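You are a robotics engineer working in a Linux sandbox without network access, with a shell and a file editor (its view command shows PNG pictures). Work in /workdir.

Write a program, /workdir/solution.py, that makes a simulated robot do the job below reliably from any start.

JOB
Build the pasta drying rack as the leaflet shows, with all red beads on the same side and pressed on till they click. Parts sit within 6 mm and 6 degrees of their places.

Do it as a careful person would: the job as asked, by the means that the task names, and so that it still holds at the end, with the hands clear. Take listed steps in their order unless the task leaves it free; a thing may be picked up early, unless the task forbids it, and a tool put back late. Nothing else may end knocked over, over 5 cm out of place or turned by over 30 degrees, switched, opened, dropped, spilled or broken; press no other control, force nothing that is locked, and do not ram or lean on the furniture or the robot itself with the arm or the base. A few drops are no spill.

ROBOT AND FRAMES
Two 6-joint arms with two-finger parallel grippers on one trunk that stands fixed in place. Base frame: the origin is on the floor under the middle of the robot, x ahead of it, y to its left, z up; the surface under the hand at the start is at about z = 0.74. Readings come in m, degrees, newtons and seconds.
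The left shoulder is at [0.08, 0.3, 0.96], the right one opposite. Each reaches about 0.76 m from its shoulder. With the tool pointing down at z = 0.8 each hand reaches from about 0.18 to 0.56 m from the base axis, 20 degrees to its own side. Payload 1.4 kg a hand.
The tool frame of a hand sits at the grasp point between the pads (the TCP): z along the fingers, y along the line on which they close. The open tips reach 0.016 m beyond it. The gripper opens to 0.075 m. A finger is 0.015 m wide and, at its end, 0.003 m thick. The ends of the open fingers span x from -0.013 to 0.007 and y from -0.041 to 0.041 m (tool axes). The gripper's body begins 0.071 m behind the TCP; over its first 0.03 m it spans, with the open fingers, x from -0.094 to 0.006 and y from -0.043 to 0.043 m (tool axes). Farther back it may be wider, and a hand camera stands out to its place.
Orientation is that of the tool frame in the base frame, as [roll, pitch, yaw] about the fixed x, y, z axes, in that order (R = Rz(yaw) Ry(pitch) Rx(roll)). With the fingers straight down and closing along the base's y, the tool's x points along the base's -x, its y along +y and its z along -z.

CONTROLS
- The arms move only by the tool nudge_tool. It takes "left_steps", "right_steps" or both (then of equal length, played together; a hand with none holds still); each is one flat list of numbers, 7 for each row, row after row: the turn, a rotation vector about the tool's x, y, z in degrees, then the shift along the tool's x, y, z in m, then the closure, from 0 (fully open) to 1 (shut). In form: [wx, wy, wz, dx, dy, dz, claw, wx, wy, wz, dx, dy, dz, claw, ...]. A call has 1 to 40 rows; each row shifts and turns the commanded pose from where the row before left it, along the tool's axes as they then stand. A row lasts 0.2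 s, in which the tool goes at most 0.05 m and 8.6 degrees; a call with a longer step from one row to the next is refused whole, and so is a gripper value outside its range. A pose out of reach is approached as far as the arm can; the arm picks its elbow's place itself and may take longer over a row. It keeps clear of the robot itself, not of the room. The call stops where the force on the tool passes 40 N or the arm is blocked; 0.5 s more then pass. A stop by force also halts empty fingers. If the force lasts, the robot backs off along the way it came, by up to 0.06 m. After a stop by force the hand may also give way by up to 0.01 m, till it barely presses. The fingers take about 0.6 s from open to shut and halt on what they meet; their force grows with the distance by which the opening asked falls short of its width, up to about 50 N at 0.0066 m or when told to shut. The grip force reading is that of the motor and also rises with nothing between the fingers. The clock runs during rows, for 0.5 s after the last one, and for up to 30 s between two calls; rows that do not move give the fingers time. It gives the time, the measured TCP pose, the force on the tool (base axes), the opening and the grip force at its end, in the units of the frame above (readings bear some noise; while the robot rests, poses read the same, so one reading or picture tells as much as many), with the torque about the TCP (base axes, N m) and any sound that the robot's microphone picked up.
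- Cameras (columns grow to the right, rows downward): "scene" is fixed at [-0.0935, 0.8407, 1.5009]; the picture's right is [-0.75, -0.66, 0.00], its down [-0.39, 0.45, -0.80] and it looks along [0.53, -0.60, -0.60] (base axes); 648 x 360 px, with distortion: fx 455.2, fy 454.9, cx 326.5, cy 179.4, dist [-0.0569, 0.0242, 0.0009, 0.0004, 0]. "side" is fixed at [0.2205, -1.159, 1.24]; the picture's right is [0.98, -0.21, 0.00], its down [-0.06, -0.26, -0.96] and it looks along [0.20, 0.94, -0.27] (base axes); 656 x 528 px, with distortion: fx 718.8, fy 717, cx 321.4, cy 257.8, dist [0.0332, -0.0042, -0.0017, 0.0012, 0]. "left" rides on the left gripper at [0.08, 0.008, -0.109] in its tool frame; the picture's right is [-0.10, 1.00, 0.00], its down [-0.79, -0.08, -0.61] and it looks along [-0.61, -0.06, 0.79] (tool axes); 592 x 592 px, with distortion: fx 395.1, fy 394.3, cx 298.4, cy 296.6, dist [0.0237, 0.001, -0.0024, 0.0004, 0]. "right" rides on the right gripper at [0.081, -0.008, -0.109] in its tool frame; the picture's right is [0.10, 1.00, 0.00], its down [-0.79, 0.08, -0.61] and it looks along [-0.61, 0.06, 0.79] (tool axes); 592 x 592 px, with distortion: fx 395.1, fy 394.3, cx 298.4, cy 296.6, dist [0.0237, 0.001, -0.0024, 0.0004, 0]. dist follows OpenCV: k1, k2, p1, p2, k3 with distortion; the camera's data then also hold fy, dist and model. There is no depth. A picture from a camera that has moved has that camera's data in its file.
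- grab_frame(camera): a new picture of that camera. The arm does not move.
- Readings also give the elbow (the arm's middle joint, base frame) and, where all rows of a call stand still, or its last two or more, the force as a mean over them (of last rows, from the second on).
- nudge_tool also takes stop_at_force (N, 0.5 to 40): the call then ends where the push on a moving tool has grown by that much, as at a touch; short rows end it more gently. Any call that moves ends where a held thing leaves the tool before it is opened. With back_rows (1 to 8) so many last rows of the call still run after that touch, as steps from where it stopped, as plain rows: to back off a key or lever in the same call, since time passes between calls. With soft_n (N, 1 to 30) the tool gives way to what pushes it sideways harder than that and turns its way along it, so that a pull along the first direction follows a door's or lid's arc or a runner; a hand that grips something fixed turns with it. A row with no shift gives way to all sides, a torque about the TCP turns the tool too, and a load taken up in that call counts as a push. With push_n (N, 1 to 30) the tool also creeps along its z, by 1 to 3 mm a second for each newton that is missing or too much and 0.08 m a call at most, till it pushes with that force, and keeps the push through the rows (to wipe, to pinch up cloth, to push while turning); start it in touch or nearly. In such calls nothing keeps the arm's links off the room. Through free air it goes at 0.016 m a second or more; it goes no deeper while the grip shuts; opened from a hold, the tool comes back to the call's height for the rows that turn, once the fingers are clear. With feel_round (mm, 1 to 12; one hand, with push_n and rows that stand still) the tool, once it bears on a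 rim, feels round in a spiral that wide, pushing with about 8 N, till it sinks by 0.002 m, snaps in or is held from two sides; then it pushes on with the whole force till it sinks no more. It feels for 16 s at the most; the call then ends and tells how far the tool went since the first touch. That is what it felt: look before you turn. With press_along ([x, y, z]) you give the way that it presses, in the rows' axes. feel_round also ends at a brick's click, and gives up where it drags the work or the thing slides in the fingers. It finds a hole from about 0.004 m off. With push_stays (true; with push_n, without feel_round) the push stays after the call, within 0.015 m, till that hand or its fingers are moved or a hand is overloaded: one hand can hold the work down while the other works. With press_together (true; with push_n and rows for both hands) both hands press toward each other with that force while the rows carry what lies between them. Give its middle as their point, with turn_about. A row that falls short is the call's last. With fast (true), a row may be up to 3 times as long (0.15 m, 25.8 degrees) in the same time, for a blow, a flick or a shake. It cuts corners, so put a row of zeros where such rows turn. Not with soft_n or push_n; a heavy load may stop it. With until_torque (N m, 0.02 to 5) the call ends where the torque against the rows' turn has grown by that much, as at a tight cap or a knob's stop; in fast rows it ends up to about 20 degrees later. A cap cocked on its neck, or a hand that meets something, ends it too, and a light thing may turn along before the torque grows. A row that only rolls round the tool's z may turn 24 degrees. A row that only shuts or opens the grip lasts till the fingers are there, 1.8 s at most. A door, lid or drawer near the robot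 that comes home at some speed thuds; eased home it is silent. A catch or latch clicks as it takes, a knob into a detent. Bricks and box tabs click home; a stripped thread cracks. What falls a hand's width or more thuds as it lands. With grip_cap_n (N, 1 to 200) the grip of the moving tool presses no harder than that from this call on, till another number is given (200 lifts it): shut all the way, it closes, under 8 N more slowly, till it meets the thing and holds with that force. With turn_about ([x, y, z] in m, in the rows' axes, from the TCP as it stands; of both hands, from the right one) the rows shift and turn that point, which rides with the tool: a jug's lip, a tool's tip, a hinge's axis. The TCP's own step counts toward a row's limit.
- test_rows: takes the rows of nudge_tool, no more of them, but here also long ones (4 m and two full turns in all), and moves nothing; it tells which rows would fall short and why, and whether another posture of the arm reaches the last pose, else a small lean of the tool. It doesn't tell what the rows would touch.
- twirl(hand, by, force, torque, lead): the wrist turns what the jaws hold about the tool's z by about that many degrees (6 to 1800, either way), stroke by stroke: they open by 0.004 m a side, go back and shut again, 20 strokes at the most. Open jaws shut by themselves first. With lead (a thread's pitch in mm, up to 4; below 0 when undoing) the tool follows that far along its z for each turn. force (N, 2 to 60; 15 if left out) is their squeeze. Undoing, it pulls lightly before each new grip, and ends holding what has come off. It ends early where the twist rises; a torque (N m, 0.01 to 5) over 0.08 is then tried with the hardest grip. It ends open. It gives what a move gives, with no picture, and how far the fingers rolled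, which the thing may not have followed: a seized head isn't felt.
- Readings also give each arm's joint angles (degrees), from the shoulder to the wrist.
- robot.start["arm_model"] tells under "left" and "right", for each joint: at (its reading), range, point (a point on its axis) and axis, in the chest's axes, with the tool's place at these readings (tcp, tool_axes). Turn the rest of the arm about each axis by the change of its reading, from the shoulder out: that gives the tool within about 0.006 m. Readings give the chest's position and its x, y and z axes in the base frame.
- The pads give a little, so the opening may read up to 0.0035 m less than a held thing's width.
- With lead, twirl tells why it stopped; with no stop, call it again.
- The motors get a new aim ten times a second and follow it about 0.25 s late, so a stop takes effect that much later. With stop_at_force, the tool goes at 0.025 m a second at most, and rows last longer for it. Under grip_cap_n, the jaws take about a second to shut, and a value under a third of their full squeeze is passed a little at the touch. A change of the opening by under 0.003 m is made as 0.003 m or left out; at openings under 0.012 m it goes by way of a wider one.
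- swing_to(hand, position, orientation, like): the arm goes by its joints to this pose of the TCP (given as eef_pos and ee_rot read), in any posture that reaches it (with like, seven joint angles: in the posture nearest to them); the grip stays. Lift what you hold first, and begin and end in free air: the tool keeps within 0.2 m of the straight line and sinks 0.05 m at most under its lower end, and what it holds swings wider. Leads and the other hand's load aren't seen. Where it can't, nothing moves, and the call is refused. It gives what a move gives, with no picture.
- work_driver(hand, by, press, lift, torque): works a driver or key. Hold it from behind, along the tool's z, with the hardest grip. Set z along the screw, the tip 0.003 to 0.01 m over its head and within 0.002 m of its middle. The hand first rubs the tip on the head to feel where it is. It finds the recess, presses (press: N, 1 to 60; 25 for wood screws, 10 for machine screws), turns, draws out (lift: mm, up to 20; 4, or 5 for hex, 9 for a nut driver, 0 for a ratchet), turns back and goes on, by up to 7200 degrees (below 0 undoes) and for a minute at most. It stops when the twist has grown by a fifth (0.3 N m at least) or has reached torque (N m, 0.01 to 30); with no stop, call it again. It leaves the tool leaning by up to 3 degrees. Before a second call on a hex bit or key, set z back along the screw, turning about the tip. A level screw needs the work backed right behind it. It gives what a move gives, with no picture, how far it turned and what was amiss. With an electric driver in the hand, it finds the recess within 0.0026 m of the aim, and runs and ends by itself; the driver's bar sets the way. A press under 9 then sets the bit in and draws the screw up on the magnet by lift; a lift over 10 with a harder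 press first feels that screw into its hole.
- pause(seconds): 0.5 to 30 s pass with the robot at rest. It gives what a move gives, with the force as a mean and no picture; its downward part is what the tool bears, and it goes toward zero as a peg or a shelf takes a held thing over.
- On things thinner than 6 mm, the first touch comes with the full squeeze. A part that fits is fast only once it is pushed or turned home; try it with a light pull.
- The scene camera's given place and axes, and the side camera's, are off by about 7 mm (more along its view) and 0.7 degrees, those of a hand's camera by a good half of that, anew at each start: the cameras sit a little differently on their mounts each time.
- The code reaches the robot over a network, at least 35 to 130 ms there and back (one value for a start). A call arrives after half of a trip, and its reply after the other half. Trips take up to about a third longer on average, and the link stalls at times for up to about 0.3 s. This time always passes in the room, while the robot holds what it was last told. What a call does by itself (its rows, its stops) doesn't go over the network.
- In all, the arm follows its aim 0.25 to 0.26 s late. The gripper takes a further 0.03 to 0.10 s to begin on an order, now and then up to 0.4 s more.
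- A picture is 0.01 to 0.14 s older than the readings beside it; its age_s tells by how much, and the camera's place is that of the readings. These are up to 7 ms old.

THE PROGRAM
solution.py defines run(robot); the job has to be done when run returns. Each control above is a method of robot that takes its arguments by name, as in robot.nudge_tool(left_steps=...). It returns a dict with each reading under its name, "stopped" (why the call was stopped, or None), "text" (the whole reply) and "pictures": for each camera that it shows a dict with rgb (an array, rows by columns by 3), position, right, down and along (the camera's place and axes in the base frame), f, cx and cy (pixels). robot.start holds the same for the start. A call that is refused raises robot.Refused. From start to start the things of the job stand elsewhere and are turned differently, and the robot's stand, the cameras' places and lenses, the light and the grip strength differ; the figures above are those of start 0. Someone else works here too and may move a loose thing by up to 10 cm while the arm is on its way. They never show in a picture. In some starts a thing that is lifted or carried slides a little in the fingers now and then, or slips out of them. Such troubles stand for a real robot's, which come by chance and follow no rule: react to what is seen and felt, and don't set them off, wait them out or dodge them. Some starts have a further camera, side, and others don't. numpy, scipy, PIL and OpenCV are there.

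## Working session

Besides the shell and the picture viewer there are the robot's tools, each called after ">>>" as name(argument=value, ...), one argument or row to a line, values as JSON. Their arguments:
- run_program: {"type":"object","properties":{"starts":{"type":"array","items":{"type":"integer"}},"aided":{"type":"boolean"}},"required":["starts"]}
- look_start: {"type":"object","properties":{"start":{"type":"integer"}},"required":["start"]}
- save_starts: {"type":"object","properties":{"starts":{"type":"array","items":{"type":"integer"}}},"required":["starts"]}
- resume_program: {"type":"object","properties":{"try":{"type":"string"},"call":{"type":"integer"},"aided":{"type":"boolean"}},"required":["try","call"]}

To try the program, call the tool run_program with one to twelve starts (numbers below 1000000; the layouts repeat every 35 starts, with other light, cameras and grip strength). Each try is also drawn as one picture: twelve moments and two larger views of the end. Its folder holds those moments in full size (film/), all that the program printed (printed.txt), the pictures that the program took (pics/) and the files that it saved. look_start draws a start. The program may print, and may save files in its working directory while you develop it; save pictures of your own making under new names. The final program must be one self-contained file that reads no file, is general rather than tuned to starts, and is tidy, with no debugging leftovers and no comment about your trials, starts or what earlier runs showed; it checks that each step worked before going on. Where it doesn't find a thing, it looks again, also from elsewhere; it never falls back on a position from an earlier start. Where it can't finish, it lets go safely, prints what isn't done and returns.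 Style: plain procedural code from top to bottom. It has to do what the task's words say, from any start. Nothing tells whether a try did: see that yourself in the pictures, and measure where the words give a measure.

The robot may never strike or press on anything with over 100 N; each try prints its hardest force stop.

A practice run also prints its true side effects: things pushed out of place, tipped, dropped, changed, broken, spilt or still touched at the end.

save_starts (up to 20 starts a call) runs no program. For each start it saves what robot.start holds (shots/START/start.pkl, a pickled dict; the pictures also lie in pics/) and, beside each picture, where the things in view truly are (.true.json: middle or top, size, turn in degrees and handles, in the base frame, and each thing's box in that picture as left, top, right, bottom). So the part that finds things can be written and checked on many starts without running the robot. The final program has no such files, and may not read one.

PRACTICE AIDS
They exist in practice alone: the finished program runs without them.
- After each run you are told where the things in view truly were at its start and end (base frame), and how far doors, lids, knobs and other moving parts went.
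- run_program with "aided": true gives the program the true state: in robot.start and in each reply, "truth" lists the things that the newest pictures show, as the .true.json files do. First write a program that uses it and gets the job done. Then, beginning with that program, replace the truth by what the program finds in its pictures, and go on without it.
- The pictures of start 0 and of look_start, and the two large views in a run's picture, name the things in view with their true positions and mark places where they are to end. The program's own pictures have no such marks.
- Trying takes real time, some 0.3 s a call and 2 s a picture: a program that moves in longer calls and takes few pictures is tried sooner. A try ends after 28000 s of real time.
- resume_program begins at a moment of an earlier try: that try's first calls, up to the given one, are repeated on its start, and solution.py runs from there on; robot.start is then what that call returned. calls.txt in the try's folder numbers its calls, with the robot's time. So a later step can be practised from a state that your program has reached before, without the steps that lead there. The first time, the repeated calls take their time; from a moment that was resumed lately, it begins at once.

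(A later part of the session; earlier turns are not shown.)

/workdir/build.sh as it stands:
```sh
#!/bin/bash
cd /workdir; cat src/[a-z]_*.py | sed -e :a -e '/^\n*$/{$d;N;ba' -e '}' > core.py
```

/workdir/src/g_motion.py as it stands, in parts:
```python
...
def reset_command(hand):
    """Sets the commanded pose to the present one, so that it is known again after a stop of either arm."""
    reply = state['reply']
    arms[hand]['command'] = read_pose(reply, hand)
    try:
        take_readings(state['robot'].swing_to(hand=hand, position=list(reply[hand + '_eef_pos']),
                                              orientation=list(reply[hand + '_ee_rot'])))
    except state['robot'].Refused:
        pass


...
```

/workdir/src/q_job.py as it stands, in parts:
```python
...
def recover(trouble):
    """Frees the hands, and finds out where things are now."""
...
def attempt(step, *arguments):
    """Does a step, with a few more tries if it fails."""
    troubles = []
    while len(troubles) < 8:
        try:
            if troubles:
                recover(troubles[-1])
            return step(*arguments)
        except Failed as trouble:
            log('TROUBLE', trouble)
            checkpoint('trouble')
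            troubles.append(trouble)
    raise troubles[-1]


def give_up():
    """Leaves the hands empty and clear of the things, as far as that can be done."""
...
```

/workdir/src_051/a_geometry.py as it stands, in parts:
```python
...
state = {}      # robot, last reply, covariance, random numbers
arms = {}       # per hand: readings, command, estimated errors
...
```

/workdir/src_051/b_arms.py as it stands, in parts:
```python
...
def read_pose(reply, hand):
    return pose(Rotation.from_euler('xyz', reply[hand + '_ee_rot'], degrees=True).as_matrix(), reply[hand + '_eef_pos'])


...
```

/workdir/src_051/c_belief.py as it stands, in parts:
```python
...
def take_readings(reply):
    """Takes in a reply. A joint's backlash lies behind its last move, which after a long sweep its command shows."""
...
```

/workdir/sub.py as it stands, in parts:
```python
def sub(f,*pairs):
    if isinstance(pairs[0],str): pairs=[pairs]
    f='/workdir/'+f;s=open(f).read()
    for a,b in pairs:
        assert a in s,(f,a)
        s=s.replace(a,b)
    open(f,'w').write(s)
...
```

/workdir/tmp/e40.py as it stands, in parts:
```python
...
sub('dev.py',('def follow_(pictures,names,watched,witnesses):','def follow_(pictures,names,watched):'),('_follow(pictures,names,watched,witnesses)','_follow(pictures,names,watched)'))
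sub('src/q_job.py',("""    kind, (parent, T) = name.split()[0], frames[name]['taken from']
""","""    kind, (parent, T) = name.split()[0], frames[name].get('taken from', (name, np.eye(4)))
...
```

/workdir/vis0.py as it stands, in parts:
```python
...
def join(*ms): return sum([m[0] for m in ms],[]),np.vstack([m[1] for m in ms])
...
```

```bash
cd /workdir && cat src/l_foot.py src/m_uprights.py src/n_tray.py src/p_beads.py
```

```text
# ---------------------------------------------------------------- the foot

def outline(half_x, half_y):
    """Balls along the edge of a flat thing."""
    return np.array([(x, y, 4, 0) for x in np.linspace(-half_x, half_x, 15) for y in np.linspace(-half_y, half_y, 9)
                     if abs(x) == half_x or abs(y) == half_y]) * MM


def on_the_table(name):
    """The blocks that a thing may meet when it is drawn over the table."""
    around = obstacles('left', family(name), False)
    return {key: around[key][1:] for key in ('into', 'half', 'round')} | {'arm': None}


def room_at_site(T, edge, around):
    """How far a flat thing at T is from the others, or its middle from where the table may end."""
    return min(clearance(moved_balls(T, edge), around), cv2.pointPolygonTest(state['table'], tuple(T[:2, 3]), True) + 0.02)


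def site_cost(T, around):
    """How awkward it is to build on a foot at T: the holes must be in reach, and the wrists need room at the parts."""
    T = T if T[1, 0] > 0 else T @ rot_z(180)
    x, y = T[:2, 3]
    bearing = math.atan2(y, x) / DEG
    beads, heads = (abs(apply(inverse(T), [where(name)[:3, 3] for name in names])) for names in (BEADS, RODS))
    left, right = (length((apply(T, [side, 0.03, 0]) - SHOULDER[hand][:3, 3])[:2]) for hand, side in zip(HANDS, (0.23, -0.23)))
    excesses = [(0.015 - room_at_site(T, outline(134.3, 73.7), around)) / 0.008,
                (math.hypot(x, y) - 0.625) / 0.025, (left - 0.567) / 0.012, (right - 0.595) / 0.012,
                (0.17 - beads[:, 1].min()) / 0.017, (0.065 - length((heads[:, :2] - 0.115).clip(0)).min()) / 0.02]
    return np.exp(excesses).sum() + ((heading(T) - 78 - max(bearing, 0)) / 12) ** 2 + ((bearing - 5) / 20) ** 2


def drag_way(name, goal, edge):
    """Poses on a way over the table that keeps a thing clear of the others, or None."""
    around, start, ways = on_the_table(name), where(name), []
    turn = (heading(goal) - heading(start) + 180) % 360 - 180
    shares = np.linspace(0, 1, int(max(length((goal - start)[:2, 3]) / 0.006, abs(turn) / 2)) + 3)
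    for bow in [np.zeros(2)] + list(state['random'].normal(size=(60, 2)) * 0.04):
        way = [on_table(*start[:2, 3] + (goal - start)[:2, 3] * share + bow * math.sin(share * math.pi), heading(start) + turn * share)
               for share in shares]
        room = [room_at_site(T, edge, around) for T in way]
        ways.append((min(min(room) - min(0.02, room[0], room[-1]), 0) - 0.02 * length(bow), way))
    spare, way = max(ways, key=lambda entry: entry[0])
    return way if spare > -0.008 else None


def draw(name, goal, grips, edge, opening):
    """Takes hold of a thing and draws it over the table toward a goal, as far as one grip allows.
    The grips are given as the tool's pose on the thing, the width between the fingers and a cost."""
    options, ways = [], filter(None, (drag_way(name, goal @ rot_z(flip), edge) for flip in (0, 180)))
    for whole, share, hand, (grip, width, cost) in itertools.product(ways, (1, 0.7, 0.4), HANDS, grips):
        way = whole[:math.ceil(len(whole) * share)]
        poses = [way[i] @ grip for i in np.linspace(0, len(way) - 1, 5).astype(int)] + [way[i] @ grip @ BACK for i in (0, -1)]
        options.append((cost + len(whole) / 10 + 5 * (1 - share), hand, poses, (hand, grip, width, way)))
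    hand, grip, width, way = choose(options, opening, [name])
    park(OTHER[hand])
    approach(hand, name, grip, opening, spread(2.5, [1.5, 3, 1.5]))
    pinch(hand, name, width)
    hold = inverse(where(name)) @ where(hand)
    attach(name, hand)
    try:
        glide(hand, [joints_for(hand, T @ hold)[0] for T in way[1:]])
        lag = (way[-1] - where(name))[:2, 3]       # the soft arm trails, and is led on by as much
        path, room = straight(hand, way[-1] @ hold, shift(*lag, 0) @ way[-1] @ hold, 0.006)
        log('  lag', (lag / MM).round(), round(room))
        if 0.004 < length(lag) < 0.04 and room > 3:
            glide(hand, path)
    finally:
        let_go(hand, name, None, opening, where(hand) @ BACK)
        put_on_table(name, where(name), 6, 3)
    withdraw(hand)
    take_view(hand, [name])
    watch([hand], name)


def set_up_foot():
    """Draws the bare foot to where both arms can work on the rack, if it does not stand well."""
    grips = [(shift(side * SOCKET * MM, 0, 0.045) @ rot_z(turn) @ rot_y(180 - pitch), 0.0386 if turn % 180 else 0.0524, 0)
             for side, turn, pitch in itertools.product((-1, 1), range(0, 360, 90), range(-30, 61, 10))]
    for _ in range(5):
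        around, now = on_the_table('foot'), where('foot')
        sites = [on_table(*site) for site in grid(np.arange(0.46, 0.7, 0.01), np.arange(-0.3, 0.3, 0.01), range(68, 100, 5))]
        costs = [site_cost(T, around) + length((T - now)[:2, 3]) * 2 for T in sites]
        log('site', round(site_cost(now, around), 2), round(min(costs), 2), sites[np.argmin(costs)][:2, 3], round(heading(sites[np.argmin(costs)])))
        if site_cost(now, around) < min(costs) + 0.7 or family('foot')[1:]:
            break
        draw('foot', sites[np.argmin(costs)], grips, outline(134.3, 73.7), 0.072)
    state['site'] = where('foot')


# ---------------------------------------------------------------- the uprights

def socket(side):
    """The seat in the foot's right socket (-1) or left one (1)."""
    return shift(math.copysign(SOCKET * MM, side * where('foot')[1, 0]), 0, PLATE_TOP * MM)


def step_back(grip):
    """The step straight back from a grip that takes the fingertips well clear of the crossbar."""
    for distance in np.arange(0.06, 0.14, 0.01):
        if (abs(apply(grip, [0, 0, 0.016 - distance])) > [0.03, 0.136, 0.252]).any():
            break
    return shift(0, 0, -distance)


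def socket_poses(side, flip, grip):
    seat = where('foot') @ socket(side) @ rot_z(flip)
    return [seat @ grip, seat @ grip @ step_back(grip), raised(seat, 0.06) @ grip]


def upright_grips():
    """Grips with their widths and costs: on the crossbar from above, and from either face for an upright that lies flat."""
    for turn, along, pitch in itertools.product((90, -90), np.arange(0, 0.1, 0.015), range(10, 91, 10)):
        yield shift(0, 0, 0.217) @ rot_z(turn) @ shift(-along, 0, 0) @ rot_y(180 - pitch), 0.016, along * 25
    for face, turn, pitch in itertools.product((90, -90), range(0, 360, 90), range(-30, 61, 10)):
        for y, z in ((-40, 215), (40, 215)) if turn % 180 else ((0, 130), (0, 165)):
            tips = shift(0, y * MM, z * MM) @ rot_y(face) @ rot_z(turn) @ shift(0, 0, (0.08 * abs(pitch) - 3.5) * MM)
            yield tips @ rot_y(180 - pitch) @ shift(0, 0, -0.015), 0.0296, 8


def take_upright(side):
    """Takes the upright that was meant for this socket before, or else a new one."""
    options, names = [], [name for name in UPRIGHTS if frames[name].get('socket') == side]
    for name, hand, (grip, width, cost), flip in itertools.product(names or [name for name in UPRIGHTS if 'socket' not in frames[name]],
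                                                                   HANDS, upright_grips(), (0, 180)):
        poses = [where(name) @ grip, where(name) @ grip @ step_back(grip), raised(where(name), 0.05) @ grip]
        poses += socket_poses(side, flip, grip)
        stretch = length((poses[-1] - SHOULDER[hand])[:2, 3])
        options.append((cost + math.exp((stretch - 0.68) / 0.03), hand, poses, (name, hand, grip, width)))
    name, hand, grip, width = choose(options, 0.036 if where(name)[2, 2] > 0.9 else 0.05)
    approach(hand, name, grip, width + 0.02, spread([2, 0.8, 2], [1, 3, 1]), step_back(grip))
    pinch(hand, name, width)
    clasp(hand, name, grip, True)
    frames[name]['socket'] = side
    slide(hand, holding(name, where(name) @ shift(0, 0, 0.05) if where(name)[2, 2] > 0.9 else raised(where(name), 0.05)))
    watch([hand], name)
    return name


def press_down(hand, name):
    """Presses a held upright straight down for a moment. A soft arm that is only sent lower also pushes sideways."""
    commands = []
    for force in (1, 3, 5, 6, 3, 0):
        arms[hand]['load'] = frames[name]['pose'][:3, 3], np.array([0, 0, force])
        commands.append(friction(hand, arms[hand]['q'])[0])
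    bear(hand, name)
    send({hand: commands})


def fit_upright(side):
    """Stands an upright in a socket. If someone has moved the foot, its site and the grip are chosen anew."""
    if length((where('foot') - state['site'])[:2, 3]) > 0.02:
        for hand in filter(held, HANDS):
            set_down(hand)
        set_up_foot()
    name = in_hand(UPRIGHTS) or take_upright(side)
    hand = carrier(name)
    eye, grip, opening = OTHER[hand], inverse(frames[name]['pose']), arms[hand]['width'] + 0.02
    seat = socket(side) @ rot_z(choose([(0, hand, socket_poses(side, flip, grip), flip) for flip in (0, 180)], opening))

    def above(height):
        return where('foot') @ seat @ shift(0, 0, height * MM)

    later = [holding(name, above(0)) @ step_back(grip)]
    go(hand, holding(name, above(60)), later)
    take_view(eye, [name], 'foot', np.eye(4), spread([1, 1, 3], 2), later)
    watch([eye, hand], name, 'foot')
    arms[hand]['way out'] = holding(name, above(60))
    slide(hand, holding(name, above(45)), 0.005)
    for height in (42, 37, 32, 26, 12, 0, -6):
        if height > 20:
            settle(hand, above(height), spread([0.6, 0.6, 1.5], 1), frames[name]['pose'])
        else:
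            slide(hand, holding(name, above(height)), 0.004)
        if height < 30 and miss_of(name, above(max(height, 0)))[2] > (3 if height > 20 else 6):
            log('  pressing', miss_of(name, above(0)).round(1))
            press_down(hand, name)
        watch([eye], name, 'foot')
        log(' ', height, miss_of(name, above(0)).round(1))
        if miss_of(name, above(max(height, 0)))[2] > 9:
            raise Failed('the %s is caught on its socket' % name)
    if miss_of(name, above(0))[2] > 4:
        raise Failed('the %s does not go down' % name)
    let_go(hand, name, 'foot', opening, where(hand) @ step_back(grip))
    set_play(name, spread(0.5, [1, 1, 1.5]))
    loosen(name, 1)
    withdraw(hand)
    watch([eye, hand], name, 'foot')
    miss = miss_of(name, above(0))
    log('upright', miss.round(1))
    if abs(miss).max() > 3.5:
        raise Failed('the %s does not stand in its socket' % name)
    insist(name, 'foot', seat, spread(0.3, 0.5))
    set_play(name, spread(0.15, [0.5, 0.8, 0.5]))


# ---------------------------------------------------------------- the tray

TILTS = (0, 8, 16, 24)      # far from the shoulder the hand has to lean, and the tray tips with it


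def tray_grips():
    """Grips on the tray's walls. They cost more if its weight twists it between the pads, or the camera is near its plane."""
    for wall, across in zip((0, 90, 180, 270), (54.5, 77.5) * 2):
        for along, turn, pitch in itertools.product((0, -25, 25), (0, 180), range(-30, 41, 10)):
            tips = rot_z(wall) @ shift(along * MM, across * MM, (7.5 + 0.08 * abs(pitch)) * MM) @ rot_z(turn)
            yield tips @ rot_y(180 - pitch) @ shift(0, 0, -0.015), abs(along) / 50 + across / 100 + max(0, pitch - 25) / 8


def tipped(grip, tilt, height=0):
    """A turn of the tray that lifts its far side, about a line so many mm up the gripped wall."""
    x, y, _ = grip[:3, 1] * (grip[:3, 1] @ grip[:3, 3])
    wall = round(math.atan2(-x, y) / math.pi * 2) * 90
    hinge = rot_z(wall) @ shift(0, (78 if wall % 180 else 55) * MM, height * MM)
    return hinge @ rot_x(-tilt) @ inverse(hinge)


def tray_place(flip=0, out=0, height=0):
    """The tray's pose so many mm toward the robot from its place, and above it."""
    return where('foot') @ shift(0, math.copysign(out * MM, -where('foot')[0, 1]), (PLATE_TOP + height) * MM) @ rot_z(flip)


def laying(hand, grips):
    """Options for the way to lay the tray down, for each of these grips."""
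    for flip in (0, 180):
        places = [tray_place(flip, out, height) for out, height in ((0, 4), (0, 45), (50, 45), (90, 45), (150, 45))]
        for grip, tilt in itertools.product(grips, TILTS):
            yield tilt / 12, hand, list(places @ (tipped(grip, tilt) @ grip)), (flip, tilt)


def bring_tray_near():
    """Draws the tray to a free place nearer the left shoulder, turned to it as it will be on the foot."""
    around, edge, now = on_the_table('tray'), outline(78, 55), where('tray')
    x, y = (where('foot') - SHOULDER['left'])[:2, 3]
    turn = rot_z(heading(where('foot')) - math.atan2(y, x) / DEG)
    sites = {(reach, bearing): raised(SHOULDER['left'], TABLE - 0.96) @ rot_z(bearing) @ shift(reach, 0, 0) @ turn
             for reach in np.arange(0.36, 0.7, 0.01) for bearing in range(-40, 50, 2)}

    def cost(key):
        gap = room_at_site(sites[key], edge, around)
        return math.exp((0.02 - gap) / 0.002) + math.exp((key[0] - 0.48) / 0.04) + 4 * length((sites[key] - now)[:2, 3])

    grips = [(tipped(grip, tilt, 13) @ grip, 0.002, extra + tilt / 12) for grip, extra in tray_grips() for tilt in TILTS]
    draw('tray', sites[min(sites, key=cost)], grips, edge, 0.02)


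def taking_tray():
    """Options for a grip that takes the tray from where it is and can lay it on the foot."""
    T = where('tray')
    for (grip, extra), hand in itertools.product(tray_grips(), HANDS):
        leans = [(tilt, tipped(grip, tilt, 13)) for tilt in TILTS]
        leans = [(tilt, lean) for tilt, lean in leans if joints_for(hand, T @ lean @ grip)[1] > 2]
        for (tilt, lean), (cost, _, poses, _) in itertools.product(leans, laying(hand, [grip]) if leans else ()):
            taking = [raised(T, 0.004) @ lean @ grip, T @ lean @ grip @ BACK, raised(T, 0.05) @ lean @ grip]
            yield extra + cost + tilt / 12, hand, taking + poses, (hand, grip, lean)


def tray_plan():
    """Chooses how to take the tray. While all ways are awkward, it draws the tray nearer."""
    for most in (4, 5, 6) if frames['tray']['parent'] is None and where('tray')[2, 3] < TABLE + 0.004 else ():
        try:
            return choose(taking_tray(), 0.02, ['tray'], most)
        except NoWay:
            with contextlib.suppress(NoWay):
                bring_tray_near()
    return choose(taking_tray(), 0.02, ['tray'])


def take_tray():
    if frames['tray']['parent'] != 'foot':
        take_view('left', ['tray'])
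        watch(['left'], 'tray')
    hand, grip, lean = tray_plan()
    approach(hand, 'tray', lean @ grip, 0.02, spread([3, 2, 2], [1.5, 3, 1.5]))
    pinch(hand, 'tray', 0.002)
    frames['tray']['pose'] = frames['tray']['pose'] @ lean
    clasp(hand, 'tray', grip, True)
    slide(hand, raised(where(hand), 0.05))
    watch([hand], 'tray')


def lay_tray():
    """Lays the held tray on the foot. Seen from one end only, it seems some 2 mm farther off than it is."""
    hand, grip = carrier('tray'), inverse(frames['tray']['pose'])
    flip, tilt = choose(laying(hand, [grip]), 0.02)
    sight = tray_place(flip) - tray_place(flip) @ grip @ frames[hand + ' camera']['pose']
    log('tilt', tilt)

    def tray_at(out, height):
        return shift(*unit(sight[:2, 3]) * 2 * MM, 0) @ tray_place(flip, out, height) @ tipped(grip, tilt)

    way = [holding('tray', tray_at(out, height)) for out, height in ((150, 45), (70, 45), (0, 45), (0, 0))]
    go(hand, way[0], way)
    watch([hand], 'tray')
    slide(hand, holding('tray', tray_at(0, 45)), 0.007)
    arms[hand]['way out'] = where(hand)
    for height in (40, 10, 2, -2):
        watch([hand], 'tray', 'foot')
        log(' ', height, miss_of('tray', tray_at(0, 0)).round(1))
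        slide(hand, holding('tray', tray_at(0, height)), 0.005)
        if height > 0:
            settle(hand, tray_at(0, height), spread([1.2, 1.2, 2], 1.2), frames['tray']['pose'])
    let_go(hand, 'tray', 'foot', 0.015 + tilt / 4000, raised(where(hand), 0.04))
    put('tray', 'foot', inverse(where('foot')) @ tray_place(flip), spread([4, 4, 0.3], [0.2, 0.2, 2]))
    withdraw(hand)


def tray_miss():
    """Looks with both hands how many mm or degrees the tray lies off the middle of the foot."""
    for hand in HANDS:
        take_view(hand, ['tray'], 'foot')
    watch(HANDS, 'tray')
    miss = min((miss_of('tray', tray_place(flip)) for flip in (0, 180)), key=length)
    log('tray', miss.round(1))
    return max(length(miss[:3]), length(miss[3:]))


def place_tray(*tolerances):
    """Lays the tray on the foot, again and again till it lies within the next of these tolerances."""
    for allowed in tolerances:
        if frames['tray']['parent'] != 'foot' or tray_miss() > allowed:
            if not in_hand(['tray']):
                take_tray()
            lay_tray()
        else:
            return
    if tray_miss() > 5.5:
        raise Failed('the tray is off the middle')
# ---------------------------------------------------------------- the beads

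MOUTH = shift(BEAD_HALF * MM, 0, 0)
BEAD_DEPTH = 12         # how far a bead goes onto its rod


def press_cost(hand, T, way):
    """How ill an arm presses this way with its tool at T: by how far it gives, and how near its limits it is commanded."""
    q = joints_for(hand, T)[0]
    command = tool_at(hand, q + screws(links(hand, q)).T @ np.r_[way, np.cross(T[:3, 3], way)] * 22 / STIFFNESS)
    return length((command - T)[:3, 3]) * 20 + 2 * math.exp(-max(joints_for(hand, command)[1], -20) / 5)


def bead_place(rod, depth=BEAD_DEPTH):
    """The bead's pose so many mm onto a rod."""
    return where(rod) @ TIP @ rot_z(180) @ shift((depth - BEAD_HALF) * MM, 0, 0)


def capping(rod, grip):
    """Options for the left hand's spin about a rod, with a bead in this grip."""
    for spin in range(-30, 151, 10):
        poses = [bead_place(rod, depth) @ rot_x(spin) @ grip for depth in (4, -40)]
        yield press_cost('left', poses[0], -where(rod)[:3, 0]), 'left', poses, spin


def take_bead(rod):
    options, loose = [], [name for name in BEADS if frames[name]['parent'] not in RODS]
    for pitch, lean in itertools.product(range(10, 51, 5), (0, 8, 16)):
        sin, cos, depth = math.sin(pitch * DEG), math.cos(pitch * DEG), 6.3 - lean / 10      # the tips clear the rails
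        grip = rot_x(lean) @ shift((3 - 16 * sin) * MM, 0, (16 * cos + 7 * sin - depth) * MM) @ rot_y(180 - pitch)
        for name, slope, (cost, hand, poses, _) in itertools.product(loose, (20, 55), capping(rod, grip)):
            back = shift(*grip[:3, :3].T @ [-math.cos(slope * DEG), 0, math.sin(slope * DEG)] * 0.06)
            poses = [where(name) @ grip, where(name) @ grip @ back, raised(where(name), 0.015) @ grip] + poses
            options.append((cost + lean / 25 - where(name)[1, 3], hand, poses, (name, grip, back)))
    name, grip, back = choose(options, 0.033, ['strip'])
    approach('left', name, grip, 0.033, spread([0.9, 1, 0.9], [2, 2, 1.5]), back)
    pinch('left', name, 0.023)
    clasp('left', name, grip, False)
    slide('left', raised(where('left'), 0.015), 0.004)
    watch(['left'], name)
    return name


def press_on(rod):
    """Presses bead and rod together in short pushes of growing force, till the bead clicks. The soft joints
    give the force: each arm is commanded as far beyond its place as that force would bend it."""
    axis, start = where(rod)[:3, 0], {hand: tool_at(hand, arms[hand]['q'], True) for hand in HANDS}
    outward = {'left': axis, 'right': -axis}
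    ends = {hand: (inverse(where(hand)) @ where(rod) @ end)[:3, 3] for hand, end in zip(HANDS, (TIP, np.eye(4)))}

    def closer():
        return sum(outward[hand] @ (start[hand] - tool_at(hand, arms[hand]['q'], True))[:3, 3] for hand in HANDS)

    def command(hand, force):
        arms[hand]['load'] = ends[hand], outward[hand] * force
        return friction(hand, joints_for(hand, shift(*-outward[hand] * closer() / 2) @ start[hand], True)[0])[0]

    def press(forces):
        try:
            send({hand: [command(hand, force) for force in forces] for hand in HANDS}, fast=True)
        finally:
            for hand in HANDS:
                bear(hand, None)

    state['heard'] = ''
    press(np.linspace(0, 7, 8))
    for force in range(12, 34, 3):
        try:
            press([8, 10, force, force, 10, 7, 7])
        except Failed:
            break
        if clicked() or closer() > 0.04:
            break
    log('press', clicked(), force, round(closer() / MM), *[(where(rod)[:3, :3].T @ (tool_at(hand, arms[hand]['q'], True) - start[hand])[:3, 3] / MM).round(1) for hand in HANDS])
    press(np.linspace(4, 0, 5))
    return clicked()


def clicked():
    return 'click' in state['heard'] or 'snap' in state['heard']


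def check_bead(name, rod, pushed):
    loosen(name, 0.1 + 0.2 * pushed)
    shaken(0.3 + 0.7 * pushed)
    watch(HANDS[::-1], name, rod, *UPRIGHTS)


def hold_head(rod):
    """Takes the head of a rod in the rack, as nearly in line as the arm allows."""
    T = rod_place(frames[rod]['hole'], min(depth_of(rod), HOME - 4))
    options = [(press_cost('right', T @ grip, T[:3, 0]), 'right', [T @ grip, T @ grip @ BACK, T @ shift(-0.045, 0, 0) @ grip], grip)
               for grip in head_grips()]
    approach('right', rod, choose(options, 0.032, [rod]), 0.032, spread([1.5, 0.8, 1.5], [1.5, 3, 1.5]))
    pinch('right', rod, 0.023)


def cap_rod(index):
    """Presses a bead onto a rod's tip, while the other hand holds the rod's head against it."""
    rod = rod_in(index)
    if index or in_hand(BEADS):
        push_rods_home()
    name = in_hand(BEADS) or take_bead(rod)
    spin = choose(capping(rod, inverse(frames[name]['pose'])), 0.033)

    def bead_at(depth):
        return bead_place(rod, depth) @ rot_x(spin)

    go('left', holding(name, bead_at(-35)), [holding(name, bead_at(0))])
    hold_head(rod)
    check_bead(name, rod, 1)
    arms['left']['way out'] = holding(name, bead_at(-35))
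    enter('left', name, MOUTH, lambda: bead_at(BEAD_HALF), lambda pushed: check_bead(name, rod, pushed))
    if not press_on(rod):
        raise Failed('the %s does not click' % name)
    let_go('left', name, rod, 0.033, shift(*where(rod)[:3, 0] * 0.04) @ where('left'))
    put(name, rod, inverse(where(rod)) @ bead_place(rod), spread([1, 0.3, 0.3], [0, 0.5, 0.5]))
    set_fingers('right', 0.032)
    for hand in HANDS:
        withdraw(hand)


def fit_bead(index):
    """Caps a rod with a bead, and looks whether both sit where they belong."""
    rod = rod_in(index)
    if not bead_on(rod):
        cap_rod(index)
    check_bead(bead_on(rod), rod, 1)
    log('bead', miss_of(bead_on(rod), bead_place(rod)).round(1), miss_of(rod, rod_place(index)).round(1))
    if length(miss_of(bead_on(rod), bead_place(rod))[:3]) > 6 or depth_of(rod) < HOME - 12:
        raise Failed('the %s does not sit at the crossbar' % bead_on(rod))
```

```bash
cd /workdir && cat src/i_finding.py src/j_looking.py
```

```text
# ---------------------------------------------------------------- finding things by their colours
# A pattern is a list of groups of points (mm) that should have a colour, or should not. Its first
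# point is the one that is put on pixels of that colour.

COLOURS = {'table': (0, 0, 0.05, 0.07), 'dark': (0.35, -0.22, 0.15, 0.15), 'light': (0.03, -0.19, 0.12, 0.1),
           'red': (0.8, 0.07, 0.27, 0.16), 'pale': (-0.08, 0.19, 0.1, 0.11)}   # against the table's, and deviations
TINTS = ((0, 0), (0.1, -0.06), (0.2, -0.04), (0.22, -0.18), (-0.08, 0.1))      # shade is redder, and glare paler
LEAN = rot_y(29.5)


def grid(xs, ys, zs):
    return list(itertools.product(xs, ys, zs))


def ring(half_x, half_y, z):
    return (grid(np.linspace(-0.8, 0.8, 5) * half_x, (-half_y, half_y), [z])
            + grid((-half_x, half_x), np.linspace(-0.8, 0.8, 4) * half_y, [z]))


BEAD_PLACES = (27, -27, 81, -81, 135, -135)
PATTERNS = {
    'foot': [('dark', True, [(0, 0, 18)] + ring(127, 67, 18)), ('dark', True, grid((-60, -20, 20, 60), (-35, 0, 35), [18])),
             ('dark', False, ring(155, 92, 12))],
    'cradle': [('light', True, grid((0, -55, 55), (20, -20, 60, -60, 100, -100), [23])),
               ('dark', True, grid((-80, -30, 30, 80), (-80, -40, 0, 40, 80), [16])),
               ('light', True, grid([-127], [y + side for y in HOLES for side in (-7, 7)], [27]) + grid([112], HOLES, [23])),
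               ('dark', False, ring(115, 140, 10))],
    'holder': [('dark', True, grid((32, -32), [0], range(50, 200, 20))),
               ('dark', True, grid((32, -32), (-110, -80, -40, 40, 80, 110), [215])),
               ('light', True, ring(52, 50, 12) + grid((32, -32), (-20, 20), [24])), ('dark', False, ring(80, 80, 0))],
    'strip': [('red', True, grid(BEAD_PLACES, [0], [17])), ('red', False, grid(range(-162, 163, 54), (-10, 10), [10]))],
    'tray': [('pale', True, [(0, 0, 10)] + ring(66, 43, 10)), ('table', True, ring(95, 72, 10))],
    'upright': [('dark', True, grid([0], [0], range(190, 0, -30))), ('dark', True, grid([0], range(-110, 111, 44), [215])),
                ('dark', False, grid([0], (-35, 35), (20, 70, 120, 170)) + grid([0], (-100, -60, 60, 100), (180, 250)))],
    'rod': [('light', True, grid(range(0, 250, 20), [0], [0])), ('light', False, grid(range(30, 250, 30), (-14, 14), [0])),
            ('light', True, grid([0], (-8, 8), [0])), ('light', False, grid((-22, 265), (-4, 4), [0]))],
    'bead': [('red', True, grid((0, -5, 5), (0, -5, 5), [0])), ('red', False, ring(22, 22, 0))],
    'leaflet': [('pale', True, apply(LEAN, grid([0], (0, -200, -140, -70, 70, 140, 200), (8, 292))
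                                     + grid([0], (-202, 202), (50, 100, 150, 200, 250)))),
                ('pale', False, apply(LEAN, grid([0], (-180, -90, 0, 90, 180), (-15, 315))
                                      + grid([0], (-225, 225), (150, 200, 250))))]}


RESTING = {'upright': [shift(0, 0, 0.008) @ rot_y(tilt) for tilt in (90, 72, 50, 30, 15)],     # how a dropped part may lie
           'rod': [shift(0, 0, height) @ rot_y(slope) for height, slope in ((0.011, 1), (0.034, 0), (0.034, 6), (0.011, -8))],
           'bead': [shift(0, 0, height) for height in (0.011, 0.03)],
           'tray': [np.eye(4), shift(0, 0, 0.016) @ rot_y(12), shift(0, 0, 0.016) @ rot_x(17)]}


def chroma_map(picture):
    """Each pixel's colour against the table's, or not a number where the robot hides it."""
    logs = np.log(cv2.blur(picture['rgb'], (3, 3)).astype(np.float32) + 10)
    chroma, table = logs[..., ::2] - logs[..., 1:2], np.array([0.15, -0.23])
    some = chroma[::4, ::4].reshape(-1, 2)
    for width in (0.06, 0.04, 0.03, 0.02):
        weight = np.exp(-(length(some - table) / width) ** 2 / 2) + 1e-9
        table = np.clip(weight @ some / weight.sum(), [0.07, -0.33], [0.25, -0.15])
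    lens, camera = picture['lens'], where(picture['camera'])
    x, y = np.meshgrid(*(np.arange(4, size, 8.0) for size in lens['size']))
    rays = np.stack([(x - lens['cx']) / lens['f'], (y - lens['cy']) / lens['fy'], 1 + 0 * x], -1).reshape(-1, 3) @ camera[:3, :3].T
    ends = camera[:3, 3] + rays * ((TABLE + 0.06 - camera[2, 3]) / np.minimum(rays[:, 2:], -0.2))
    mask = hidden(ends, camera[:3, 3], *robot_screens()).reshape(x.shape)
    mask = cv2.resize(mask.astype(np.uint8), lens['size'], interpolation=cv2.INTER_NEAREST)
    mask[[0, -1]] = mask[:, [0, -1]] = 1
    return np.where(mask[..., None], np.nan, chroma - table).astype(np.float32)


def best_match(picture, pattern, tint):
    """The score and the pose on the table at which a pattern agrees best with a picture."""
    if 'chroma' not in picture:
        picture['chroma'] = chroma_map(picture)
    maps = {name: np.exp(-length((picture['chroma'] - tint - COLOURS[name][:2]) / COLOURS[name][2:]) ** 4 / 4)
            for name in {group[0] for group in pattern}}
    back, lens, random = inverse(where(picture['camera'])), picture['lens'], state['random']
    anchor = np.array(pattern[0][2][0]) * MM

    def values(tries, colour, points):
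        cos, sin = np.cos(tries[:, 2:] * DEG), np.sin(tries[:, 2:] * DEG)
        x, y, z = (np.array(points) * MM - anchor).T
        places = np.stack([tries[:, :1] + cos * x - sin * y, tries[:, 1:2] + sin * x + cos * y, TABLE + anchor[2] + z + 0 * cos], -1)
        pixels = (project(lens, apply(back, places)) + 0.5).astype(int).clip(0, np.array(lens['size']) - 1)
        return maps[colour][pixels[..., 1], pixels[..., 0]]

    def scores(tries, stride):
        out = 1
        for colour, wanted, points in pattern:
            value = values(tries, colour, points[::stride if len(points) > 8 else 1])
            out = out * np.where(np.isnan(value), 0.3 if wanted else 0.7, value if wanted else 1 - value).mean(1)
        return out

    tries = np.array(grid(np.arange(0.05, 1.0, 0.005), np.arange(-0.8, 0.85, 0.005), [0]))
    tries = tries[values(tries, pattern[0][0], pattern[0][2][:1])[:, 0] > 0.5]
    known = hidden(tries + [0, 0, TABLE + anchor[2]], inverse(back)[:3, 3], screens_of(things()))
    tries = random.permutation(tries[~known])[:1200]
    if not len(tries):
        return 0, np.eye(4)
    tries = (tries[:, None] + np.arange(0, 360, 12)[:, None] * [0, 0, 1]).reshape(-1, 3)
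    tries[:, 2] += random.uniform(-6, 6, len(tries))
    score = scores(tries, 3)
    for keep, step in ((150, 8), (60, 5), (30, 3), (10, 1.5)):
        tries = np.repeat(tries[np.argsort(-score)[:keep]], 2400 // keep, 0)
        tries[1:] += random.normal(size=(len(tries) - 1, 3)) * step * [MM, MM, 0.6]
        score = scores(tries, 1)
    return score.max(), on_table(*tries[score.argmax()]) @ shift(-anchor[0], -anchor[1], 0)


RODS, BEADS = (['%s %d' % (kind, i) for i in range(6)] for kind in ('rod', 'bead'))
UPRIGHTS = ['upright 0', 'upright 1']


def put_on_table(name, T, mm, degrees, shape=None):
    put(name, None, on_table(*T[:2, 3], heading(T)), spread([mm, mm, 0.5], [0.05, 0.05, degrees]), shape)
    set_play(name, spread([3, 3, 0], [0, 0, 1.5]))


def put_found(kind, T):
    """Sets a thing on the table with all that lies in it."""
    shape = {'foot': FOOT, 'cradle': CRADLE, 'holder': HOLDER, 'strip': STRIP, 'tray': TRAY, 'leaflet': None}[kind]
    if kind == 'strip' and T[1, 0] > 0:
        T = T @ rot_z(180)      # the beads' bores face right
    put_on_table(kind if shape else 'stand', T, 60, 10, shape)
    if kind == 'cradle':
        for name, y in zip(RODS, HOLES):
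            put(name, kind, shift(-127 * MM, y * MM, 23 * MM), spread([2, 0.6, 1], [0, 0.15, 0.25]), ROD)
    if kind == 'holder':
        for name, x in zip(UPRIGHTS, (-32, 32)):
            put(name, kind, shift(x * MM, 0, 12 * MM), spread([1, 1, 0.5], [2, 2, 2]), UPRIGHT)
    if kind == 'strip':
        for name, x in zip(BEADS, sorted(BEAD_PLACES)):
            put(name, kind, shift(x * MM, 0, 17 * MM), spread([2, 0.7, 0.4], [0, 0.5, 2]), BEAD)
    if kind == 'leaflet':
        put(kind, 'stand', LEAN, spread(2, 1), LEAFLET)


def fitted():
    return [name for name in things() if name not in ('strip', 'tray')]


def in_view(picture, names):
    """How many edge points of these things a picture should show."""
    set_posture(picture['posture'])
    back, (robot, balls) = inverse(where(picture['camera'])), robot_screens()
    rest = robot + screens_of(name for name in things() if name not in names)
    return sum(len(points) for points, _ in visible_edges(picture, {name: back @ where(name) for name in names}, rest, balls).values())


def middle_of(name):
    return apply(where(name), shape_balls(frames[name]['shape'])[:, :3].mean(0))


def stands_free(name):
    """Whether a thing is not just its like over again, and keeps out of the others but for an upright's end in a socket."""
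    likes = [other for other in things() if other != name and other.split()[0] == name.split()[0]]
    if any(length(middle_of(name) - middle_of(other)) < 0.03 for other in likes):
        return False
    balls = moved_balls(where(name), shape_balls(frames[name]['shape'][:1]))
    return np.percentile(gaps(balls, obstacles('left', family(name), False)), 15 if name in UPRIGHTS else 0) > -0.008


def borne_out(name, first, pictures, within):
    """Fits a thing with all on it to one picture, then to those that show it best. Tells the share of edges found.
    One picture alone counts for little."""
    names, shares = [part for part in family(name) if part in things() and part != 'strip'], {}
    for i in range(5):
        picture = pictures[0] if i else first
        set_posture(picture['posture'])
        seen = observe(hues(picture) if name == 'tray' else picture, names, 0.5, 100 if i else within)
        shares.update({(i, part): share for part, share in seen.items()})
        if overall(shares) < 0.45:
            break
        rest = [(in_view(other, names), other) for other in pictures if other is not picture]
        pictures = [other for count, other in sorted(rest, key=lambda entry: -entry[0]) if count > 40]
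        if not pictures:
            break
    return overall(shares) * (1 if i else 0.6)


def best_guess(name, guesses, place, pictures, within):
    """Tries guesses (weight, picture, pose) of where a thing is, and keeps the best. Tells whether one held.
    While there are few pictures, a guess has to fit better."""
    before, now = snapshot(), posture()
    best = max(0.55, 0.76 - 0.025 * len(pictures)), before
    for weight, first, T in guesses:
        if best[0] < 0.72:
            restore(before)
            place(T)
            merit = weight * borne_out(name, first, pictures, within)
            if merit > best[0] and stands_free(name):
                best = merit, snapshot()
    restore(best[1])
    set_posture(now)
    log('guess', name, round(best[0], 2), where(name)[:3, 3].round(3) if name in frames else '')
    return best[1] is not before


def colour_guesses(pattern, pictures, tint):
    before, matches = snapshot(), []
    for picture in pictures:
        set_posture(picture['posture'])
        matches.append(best_match(picture, pattern, tint) + (picture,))
    restore(before)
    matches.sort(key=lambda match: -match[0])
    return [(min(1, score / 0.5) ** 0.3, picture, T) for score, T, picture in matches[:4] if score > 0.15]


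def find(kind, pictures, tints=TINTS):
    """Looks for a thing by its colours, and tells whether its edges bear the find out."""
    return any(best_guess(kind, colour_guesses(PATTERNS[kind], pictures, tint), lambda T: put_found(kind, T), pictures, 6)
               for tint in tints)


def find_near(name, pictures):
    """Looks for a thing with all that is on it around the place where it was."""
    offsets = sorted((offset for offset in grid(*[np.linspace(-0.09, 0.09, 5)] * 2, [0]) if length(offset) < 0.12), key=length)
    guesses = [(1, picture, shift(*offset) @ where(name)) for offset in offsets for picture in pictures[-3:]]
    return best_guess(name, guesses, lambda T: put_on_table(name, T, 25, 8), pictures, 100)


# ---------------------------------------------------------------- looking

KINDS = ('foot', 'cradle', 'leaflet', 'holder', 'strip', 'tray')
LOOKOUTS = {'right': [[7, -22, 103, 79, 17, 23], [-24, -5, 102, 43, 39, -85], [8, 1, 90, 69, 39, -96],
                      [-10, -25, 108, 72, 33, 5], [11, -1, 98, 69, 49, 67], [-15, -5, 100, 70, 15, -60]],
            'left': [[21, -25, 110, 77, -32, 31], [-24, -24, 103, 70, 8, -57], [-12, -18, 103, 73, 14, -55],
                     [22, -14, 102, 70, -13, 63], [29, -4, 111, 68, -57, -95], [24, -4, 90, 73, 2, 60]]}


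def points_of(name, shares):
    return sum(shares[part][1] for part in family(name) if part in shares)


def share_of(name, fits):
    """The share of the edges of a thing, and of all on it, that the fits to some pictures have found."""
    weights = np.array([1 - 20 / (points_of(name, shares) + 20) for shares in fits])
    found = [overall({part: shares[part] for part in family(name) if part in shares}) for shares in fits]
    return weights @ found / max(sum(weights), 0.1)


def follow(pictures, names, watched):
    """Takes in pictures. A watched thing that fits badly is sought farther off. Tells which things are not seen."""
    for name in watched:
        loosen(name, 0.05)
    tie_rods()
    before, loosened = snapshot(), []
    first = [observe(picture, names) for picture in pictures]
    fits, belief = first, snapshot()
    watched = [name for name in watched if sum(points_of(name, shares) for shares in first) >= 20]
    for name, times in itertools.product(watched, (1, 4)):
        if share_of(name, fits) < 0.66:
            restore(before)
            for entry in loosened + [(name, times)]:
                loosen(*entry)
            tie_rods()
            was = where(name)
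            trial = [observe(pictures[i], names) for i in np.argsort([-points_of(name, shares) for shares in first])]
            needed = 0.5 + min(0.22, 5 * length((where(name) - was)[:3, 3]))
            if share_of(name, trial) > max(needed, share_of(name, fits) + 0.13 + 0.02 * times):
                log('  wide', name, times, *np.round([share_of(name, fits), share_of(name, trial)], 2))
                fits, belief, loosened = trial, snapshot(), loosened + [(name, times)]
    restore(belief)
    return [name for name in watched if share_of(name, fits) < 0.42]


def look(cameras, names, widely=True):
    """Takes pictures of these things, with what they stand on and what stands there too. Tells which are not seen."""
    pictures = list(map(take_picture, cameras))
    watched = list(dict.fromkeys(part for name in names for part in lineage(name)))
    unseen = follow(pictures, [name for name in fitted() if lineage(name)[0] in watched],
                    [name for name in watched if name != 'tray' and widely])
    if 'tray' in watched:
        unseen += follow(list(map(hues, pictures)), ['tray'], ['tray'])
    return unseen


def back_off(hand):
    """Takes a hand out from among the things, the way that leaves it the most room."""
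    start, around, balls = where(hand), obstacles(hand, other=False), tool_balls(hand)

    def merit(way):
        path, room = way
        return np.mean([min(0.04, clearance(arm_balls(hand, q, balls), around)) for q in path]) + min(room - 3, 0) * 0.005

    ways = sorted(unit(state['random'].normal(size=(150, 3)) + [-0.7, 0, 0.3]), key=lambda way: way[0])
    glide(hand, max((straight(hand, start, shift(*way * 0.07) @ start, 0.01) for way in ways), key=merit)[0])


def lookouts(hand):
    """Postures from which a hand's camera overlooks the table. The wrist is turned a little anew each time."""
    anew, arms[hand]['has looked'] = 'has looked' in arms[hand], True
    return LOOKOUTS[hand] + state['random'].uniform(-1, 1, (6, 6)) * [5, 0, 0, 6, 10, 15] * anew


def mark_table():
    """Notes the part of the table that lies between the things. Where it ends beyond them is not known."""
    points = np.vstack([moved_balls(where(name), shape_balls(frames[name]['shape'][:1])) for name in KINDS])
    state['table'] = cv2.convexHull(points[points[:, 2] < TABLE + 0.04, :2].astype(np.float32))


def survey():
    """Finds all things from postures high above the table, and with them the errors of arms and cameras."""
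    pictures = [take_picture(camera, state['robot'].start) for camera in state['lenses'] if camera not in HANDS]
    for hand, wanted in (('right', KINDS[:4]), ('left', KINDS), ('right', KINDS)):
        if hand == 'left':
            back_off(hand)
        elif wanted == KINDS and all(kind in frames for kind in KINDS):
            break
        arms[hand]['closure'] = 1.0
        for count, q in enumerate(lookouts(hand), 1):
            travel(hand, q, 0.04)
            pictures.append(take_picture(hand))
            if hand == 'left':
                observe(pictures[-1], fitted())
            for kind in wanted if count >= 3 else ():
                if kind not in frames:
                    find(kind, pictures, TINTS if count == 6 else TINTS[:1])
            if count >= 3 and all(kind in frames for kind in wanted):
                break
        travel(hand, PARK[hand], 0.04)
    missing = [kind for kind in KINDS if kind not in frames]
    if missing:
        raise Failed('not found: ' + ', '.join(missing))
    mark_table()


def view_rows(hand, q, names):
    """What a look from these joint angles would tell, as rows of measurements of deviation 1."""
    now, lens = arms[hand]['q'], state['lenses'][hand]
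    arms[hand]['q'] = q - joint_errors(hand, q)
    picture, (robot, balls) = {'camera': hand + ' camera', 'lens': lens}, robot_screens()
    links_to = {name: relative(name, hand + ' camera') for name in names}
    edges = visible_edges(picture, {name: T for name, (T, _) in links_to.items()},
                          robot + screens_of(name for name in things() if name not in names), balls)
    arms[hand]['q'] = now
    rows = [np.zeros((1, len(state['cov'])))]
    for name, (points, directions) in edges.items():
        _, normals, slopes = edge_pixels(lens, links_to[name][0], points, directions)
        slopes = np.einsum('na,nam->nm', normals, slopes) / (0.6 * max(1, len(points) / 20) ** 0.5)
        slopes = np.vstack([np.eye(7)[0], np.c_[slopes[:, 6] * swell_of(name), slopes[:, :6]]])
        rows.append(np.linalg.qr(slopes, 'r')[1:, 1:] @ links_to[name][1])
    return np.vstack(rows)


def doubt_left(H, rows):
    shared = H @ state['cov'] @ rows.T
    return np.trace(H @ state['cov'] @ H.T - shared @ np.linalg.solve(rows @ state['cov'] @ rows.T + np.eye(len(rows)), shared.T))


def take_view(hand, parts, other=None, point=np.eye(4), tolerance=spread(1, 1), keep_clear=(), anew=False):
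    """Takes a hand's camera to where it tells best how a frame on some things lies, or lies to another thing: after they
    have moved, or anew, to add to the last look. The other hand must stay free to go through the poses in keep_clear."""
    random, second, names = state['random'], OTHER[hand], parts + [other] if other else parts
    target = np.mean([where(name) @ point for name in parts], 0)[:3, 3]
    around, tool = obstacles(hand), tool_balls(hand)
    for T in keep_clear:
        around['arm'] = np.vstack([around['arm'], moved_balls(T, tool_balls(second))[::-2],
                                   link_balls(links(second, joints_for(second, T)[0]))[::2]])
    views, now = [], true_joints(hand)
    for _ in range(5000):
        way = unit(random.normal(size=3) + unit(target - SHOULDER[hand][:3, 3]) + [0, 0, -0.5])
        side = unit(np.cross(way, random.normal(size=3)))
        eye = pose(np.c_[np.cross(side, way), side, way], target - way * random.uniform(0.15, 0.35))
        q, room = joints_for(hand, eye @ rot_y(17) @ rot_x(random.uniform(-15, 15)) @ shift(-0.08, 0, 0.109))
        if room > 5 and clearance(arm_balls(hand, q, tool), around) > 0.035:
            views.append(q)
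        if len(views) == 90:
            break
    views += [now] * int(clearance(arm_balls(hand, now, tool), around) > 0.025)
    saved, times = snapshot(), 0.1 if anew else 1
    for name in parts + [frames[other]['parent'] or other] if other else parts:
        loosen(name, times)
    for arm in arms.values():
        passing = np.arange(6, 12) + arm['place'].start
        state['cov'][passing, passing] += (PASSING * times) ** 2
    H = np.vstack([adjoint(inverse(point)) @ relative(name, other)[1] / tolerance[:, None] for name in parts])
    known = view_rows(second, true_joints(second), [] if anew else names) / 2
    sights = np.array([unit(target - (tool_at(hand, q) @ frames[hand + ' camera']['pose'])[:3, 3]) for q in views + [now]])
    costs = [doubt_left(H, np.vstack([known, view_rows(hand, q, names)])) * (1 + length((q - now) * LEVERS))
             * (4 if anew and sight @ sights[-1] > 0.9 else 1) for q, sight in zip(views, sights)]
    restore(saved)
    for index in np.argsort(costs)[:3]:
        try:
            return None if views[index] is now else travel(hand, views[index])
        except NoWay:
            pass
    raise Failed('the %s camera has no view of the %s' % (hand, parts[0]))
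```

```bash
cd /workdir && python - <<'E'
from sub import *
import glob
sub('src/g_motion.py','''        take_readings(state['robot'].swing_to(hand=hand, position=list(reply[hand + '_eef_pos']),
                                              orientation=list(reply[hand + '_ee_rot'])))
    except state['robot'].Refused:
        pass
''','''        take_readings(state['robot'].swing_to(hand=hand, position=list(reply[hand + '_eef_pos']),
                                              orientation=list(reply[hand + '_ee_rot']), like=list(reply[hand + '_joint angles'])))
''')
sub('src/g_motion.py','''    arms[hand]['command'] = read_pose(reply, hand)
    try:
''','''    arms[hand]['command'] = read_pose(reply, hand)
    with contextlib.suppress(state['robot'].Refused):
''')
sub('src/q_job.py','''            if troubles:
                recover(troubles[-1])
''','''            if troubles:
                print('Trying again, as %s.' % troubles[-1])
                recover(troubles[-1])
''')
sub('src/q_job.py','''    except Failed as trouble:
        give_up()
        print('Stopped, as %s. Not done: %s.' % (trouble, ', '.join(step[0] for step in to_do)))''','''    except Exception as trouble:
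        print('Stopped: %s. Not done: %s.' % (trouble, ', '.join(step[0] for step in to_do)))
        give_up()''')
for f in glob.glob('src/[a-z]_*.py'):
    t=open(f).read().rstrip('\n')+'\n\n\n';open(f,'w').write(t)
E
ls runs/051_start164/ck_* | sort -t_ -k3 -n | head -8; sed -n 50,66p runs/051_start164/out.txt; cat mkdev.sh; sed -n 92,98p runs/051_start164/calls.txt | cut -c1-150
```

```text
runs/051_start164/ck_15.pkl
runs/051_start164/ck_30.pkl
runs/051_start164/ck_84.pkl
runs/051_start164/ck_95.pkl
runs/051_start164/ck_96.pkl
runs/051_start164/ck_147.pkl
runs/051_start164/ck_181.pkl
runs/051_start164/ck_251.pkl
88   look l holder:0.90/132 d0.1/0.0 upright1:0.90/132 d0.0/0.1
91   look l holder:0.91/231 d0.1/0.0 upright1:0.91/231 d0.0/0.0
93   width 0.0158
94    >> stopped in row 7 (left hand): the held thing left the tool; the commanded pose is now the measured one
95 TROUBLE the arm was stopped: stopped in row 7 (left hand): the held thing left the tool; the commanded pose is now the measured one
95 CK trouble t=200 cpu=29
95 DROPPED upright 1 [0.6  0.36 0.8 ]
96 CK dropped t=201 cpu=29
101 guess upright 1 0.72 [0.6  0.36 0.75]
101 choose 0.42 51
103   look l upright1:0.88/108 d1.1/0.1
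105   look l upright1:0.91/132 d0.3/0.1
110   look l upright1:0.92/224 d0.4/0.0
111   width 0.0158
113   look l upright1:0.94/226 d0.3/0.0
113 choose 0.0 1
119   look rl upright1:0.76/312,0.89/226 d0.7/0.2 foot:0.78/367,0.68/26 d0.9/0.0
#!/bin/bash
# solution.py = core + logging harness in one file; $1 = body of run
cd /workdir; ./build.sh
{ echo "import os; os.environ['OMP_NUM_THREADS']='1'"; cat core.py; echo; echo "np.set_printoptions(precision=2,suppress=True,linewidth=200)"
  grep -v 'from devtools' dev.py | sed 's/core\.//g'; echo; [ -f inject.py ] && cat inject.py; echo "def run(robot): ${1:-harness(robot,whole)}"; } > solution.py
python -c "import solution"
92 195.3 s nudge_tool
93 196.9 s nudge_tool
94 198.8 s nudge_tool
95 199.5 s swing_to
96 201.1 s nudge_tool
97 202.9 s nudge_tool
98 202.9 s grab_frame
```

```bash
cd /workdir && ls inject.py 2>/dev/null; ./mkdev.sh "harness(robot,lambda:([(log('before',h,arms[h]['q'].round(2)),reset_command(h),log('after',h,arms[h]['q'].round(2))) for h in HANDS],recover(Failed('x')),whole(2,6)),'051_start164/ck_95.pkl')" && tail -1 solution.py | cut -c1-100; grep -n '"try"\|try' runs/051_start164/*.txt | head -3
```

```text
def run(robot): harness(robot,lambda:([(log('before',h,arms[h]['q'].round(2)),reset_command(h),log('
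```

>>> resume_program(
  try="051_start164",
  call=95,
)

```text
start 164: the program ran to its end; ended at 768 s after 268 calls; force stops 0; side effects: none; picture: runs/052_start164/film.png
truly, at the start (base frame, m): pasta rack foot middle [0.606, 0.045, 0.766], turned -116.0 degrees; flour tray middle [0.502, 0.535, 0.749], turned 69.0 degrees; rack upright middle [0.599, 0.357, 0.867], turned -109.0 degrees; rack upright middle [0.578, 0.297, 0.867], turned -109.0 degrees; drying rod middle [0.567, -0.197, 0.763], turned -100.0 degrees; drying rod middle [0.56, -0.237, 0.763], turned -100.0 degrees; drying rod middle [0.553, -0.276, 0.763], turned -100.0 degrees; drying rod middle [0.547, -0.315, 0.763], turned -100.0 degrees; drying rod middle [0.54, -0.355, 0.763], turned -100.0 degrees; drying rod middle [0.533, -0.394, 0.763], turned -100.0 degrees; end bead middle [0.377, 0.156, 0.757], turned -174.0 degrees; end bead middle [0.383, 0.102, 0.757], turned -174.0 degrees; end bead middle [0.39, 0.049, 0.757], turned -174.0 degrees; end bead middle [0.396, -0.005, 0.757], turned -174.0 degrees; end bead middle [0.402, -0.058, 0.757], turned -174.0 degrees; end bead middle [0.41, -0.112, 0.757], turned 7.0 degrees
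truly, at the end (base frame, m): pasta rack foot middle [0.594, 0.053, 0.766], turned -96.0 degrees; flour tray middle [0.593, 0.052, 0.767], turned -95.0 degrees; rack upright middle [0.605, 0.157, 0.873], turned -96.0 degrees; rack upright middle [0.586, -0.052, 0.873], turned -96.0 degrees; drying rod middle [0.696, 0.034, 0.971], turned -5.0 degrees; drying rod middle [0.657, 0.043, 0.972], turned -4.0 degrees; drying rod middle [0.554, -0.276, 0.763], turned -100.0 degrees; drying rod middle [0.547, -0.315, 0.763], turned -100.0 degrees; drying rod middle [0.54, -0.355, 0.763], turned -100.0 degrees; drying rod middle [0.533, -0.394, 0.763], turned -100.0 degrees; end bead middle [0.377, 0.156, 0.757], turned -174.0 degrees; end bead middle [0.383, 0.102, 0.757], turned -174.0 degrees; end bead middle [0.39, 0.049, 0.757], turned -174.0 degrees; end bead middle [0.396, -0.005, 0.757], turned -174.0 degrees; end bead middle [0.402, -0.058, 0.757], turned -174.0 degrees; end bead middle [0.41, -0.112, 0.757], turned 7.0 degrees
```

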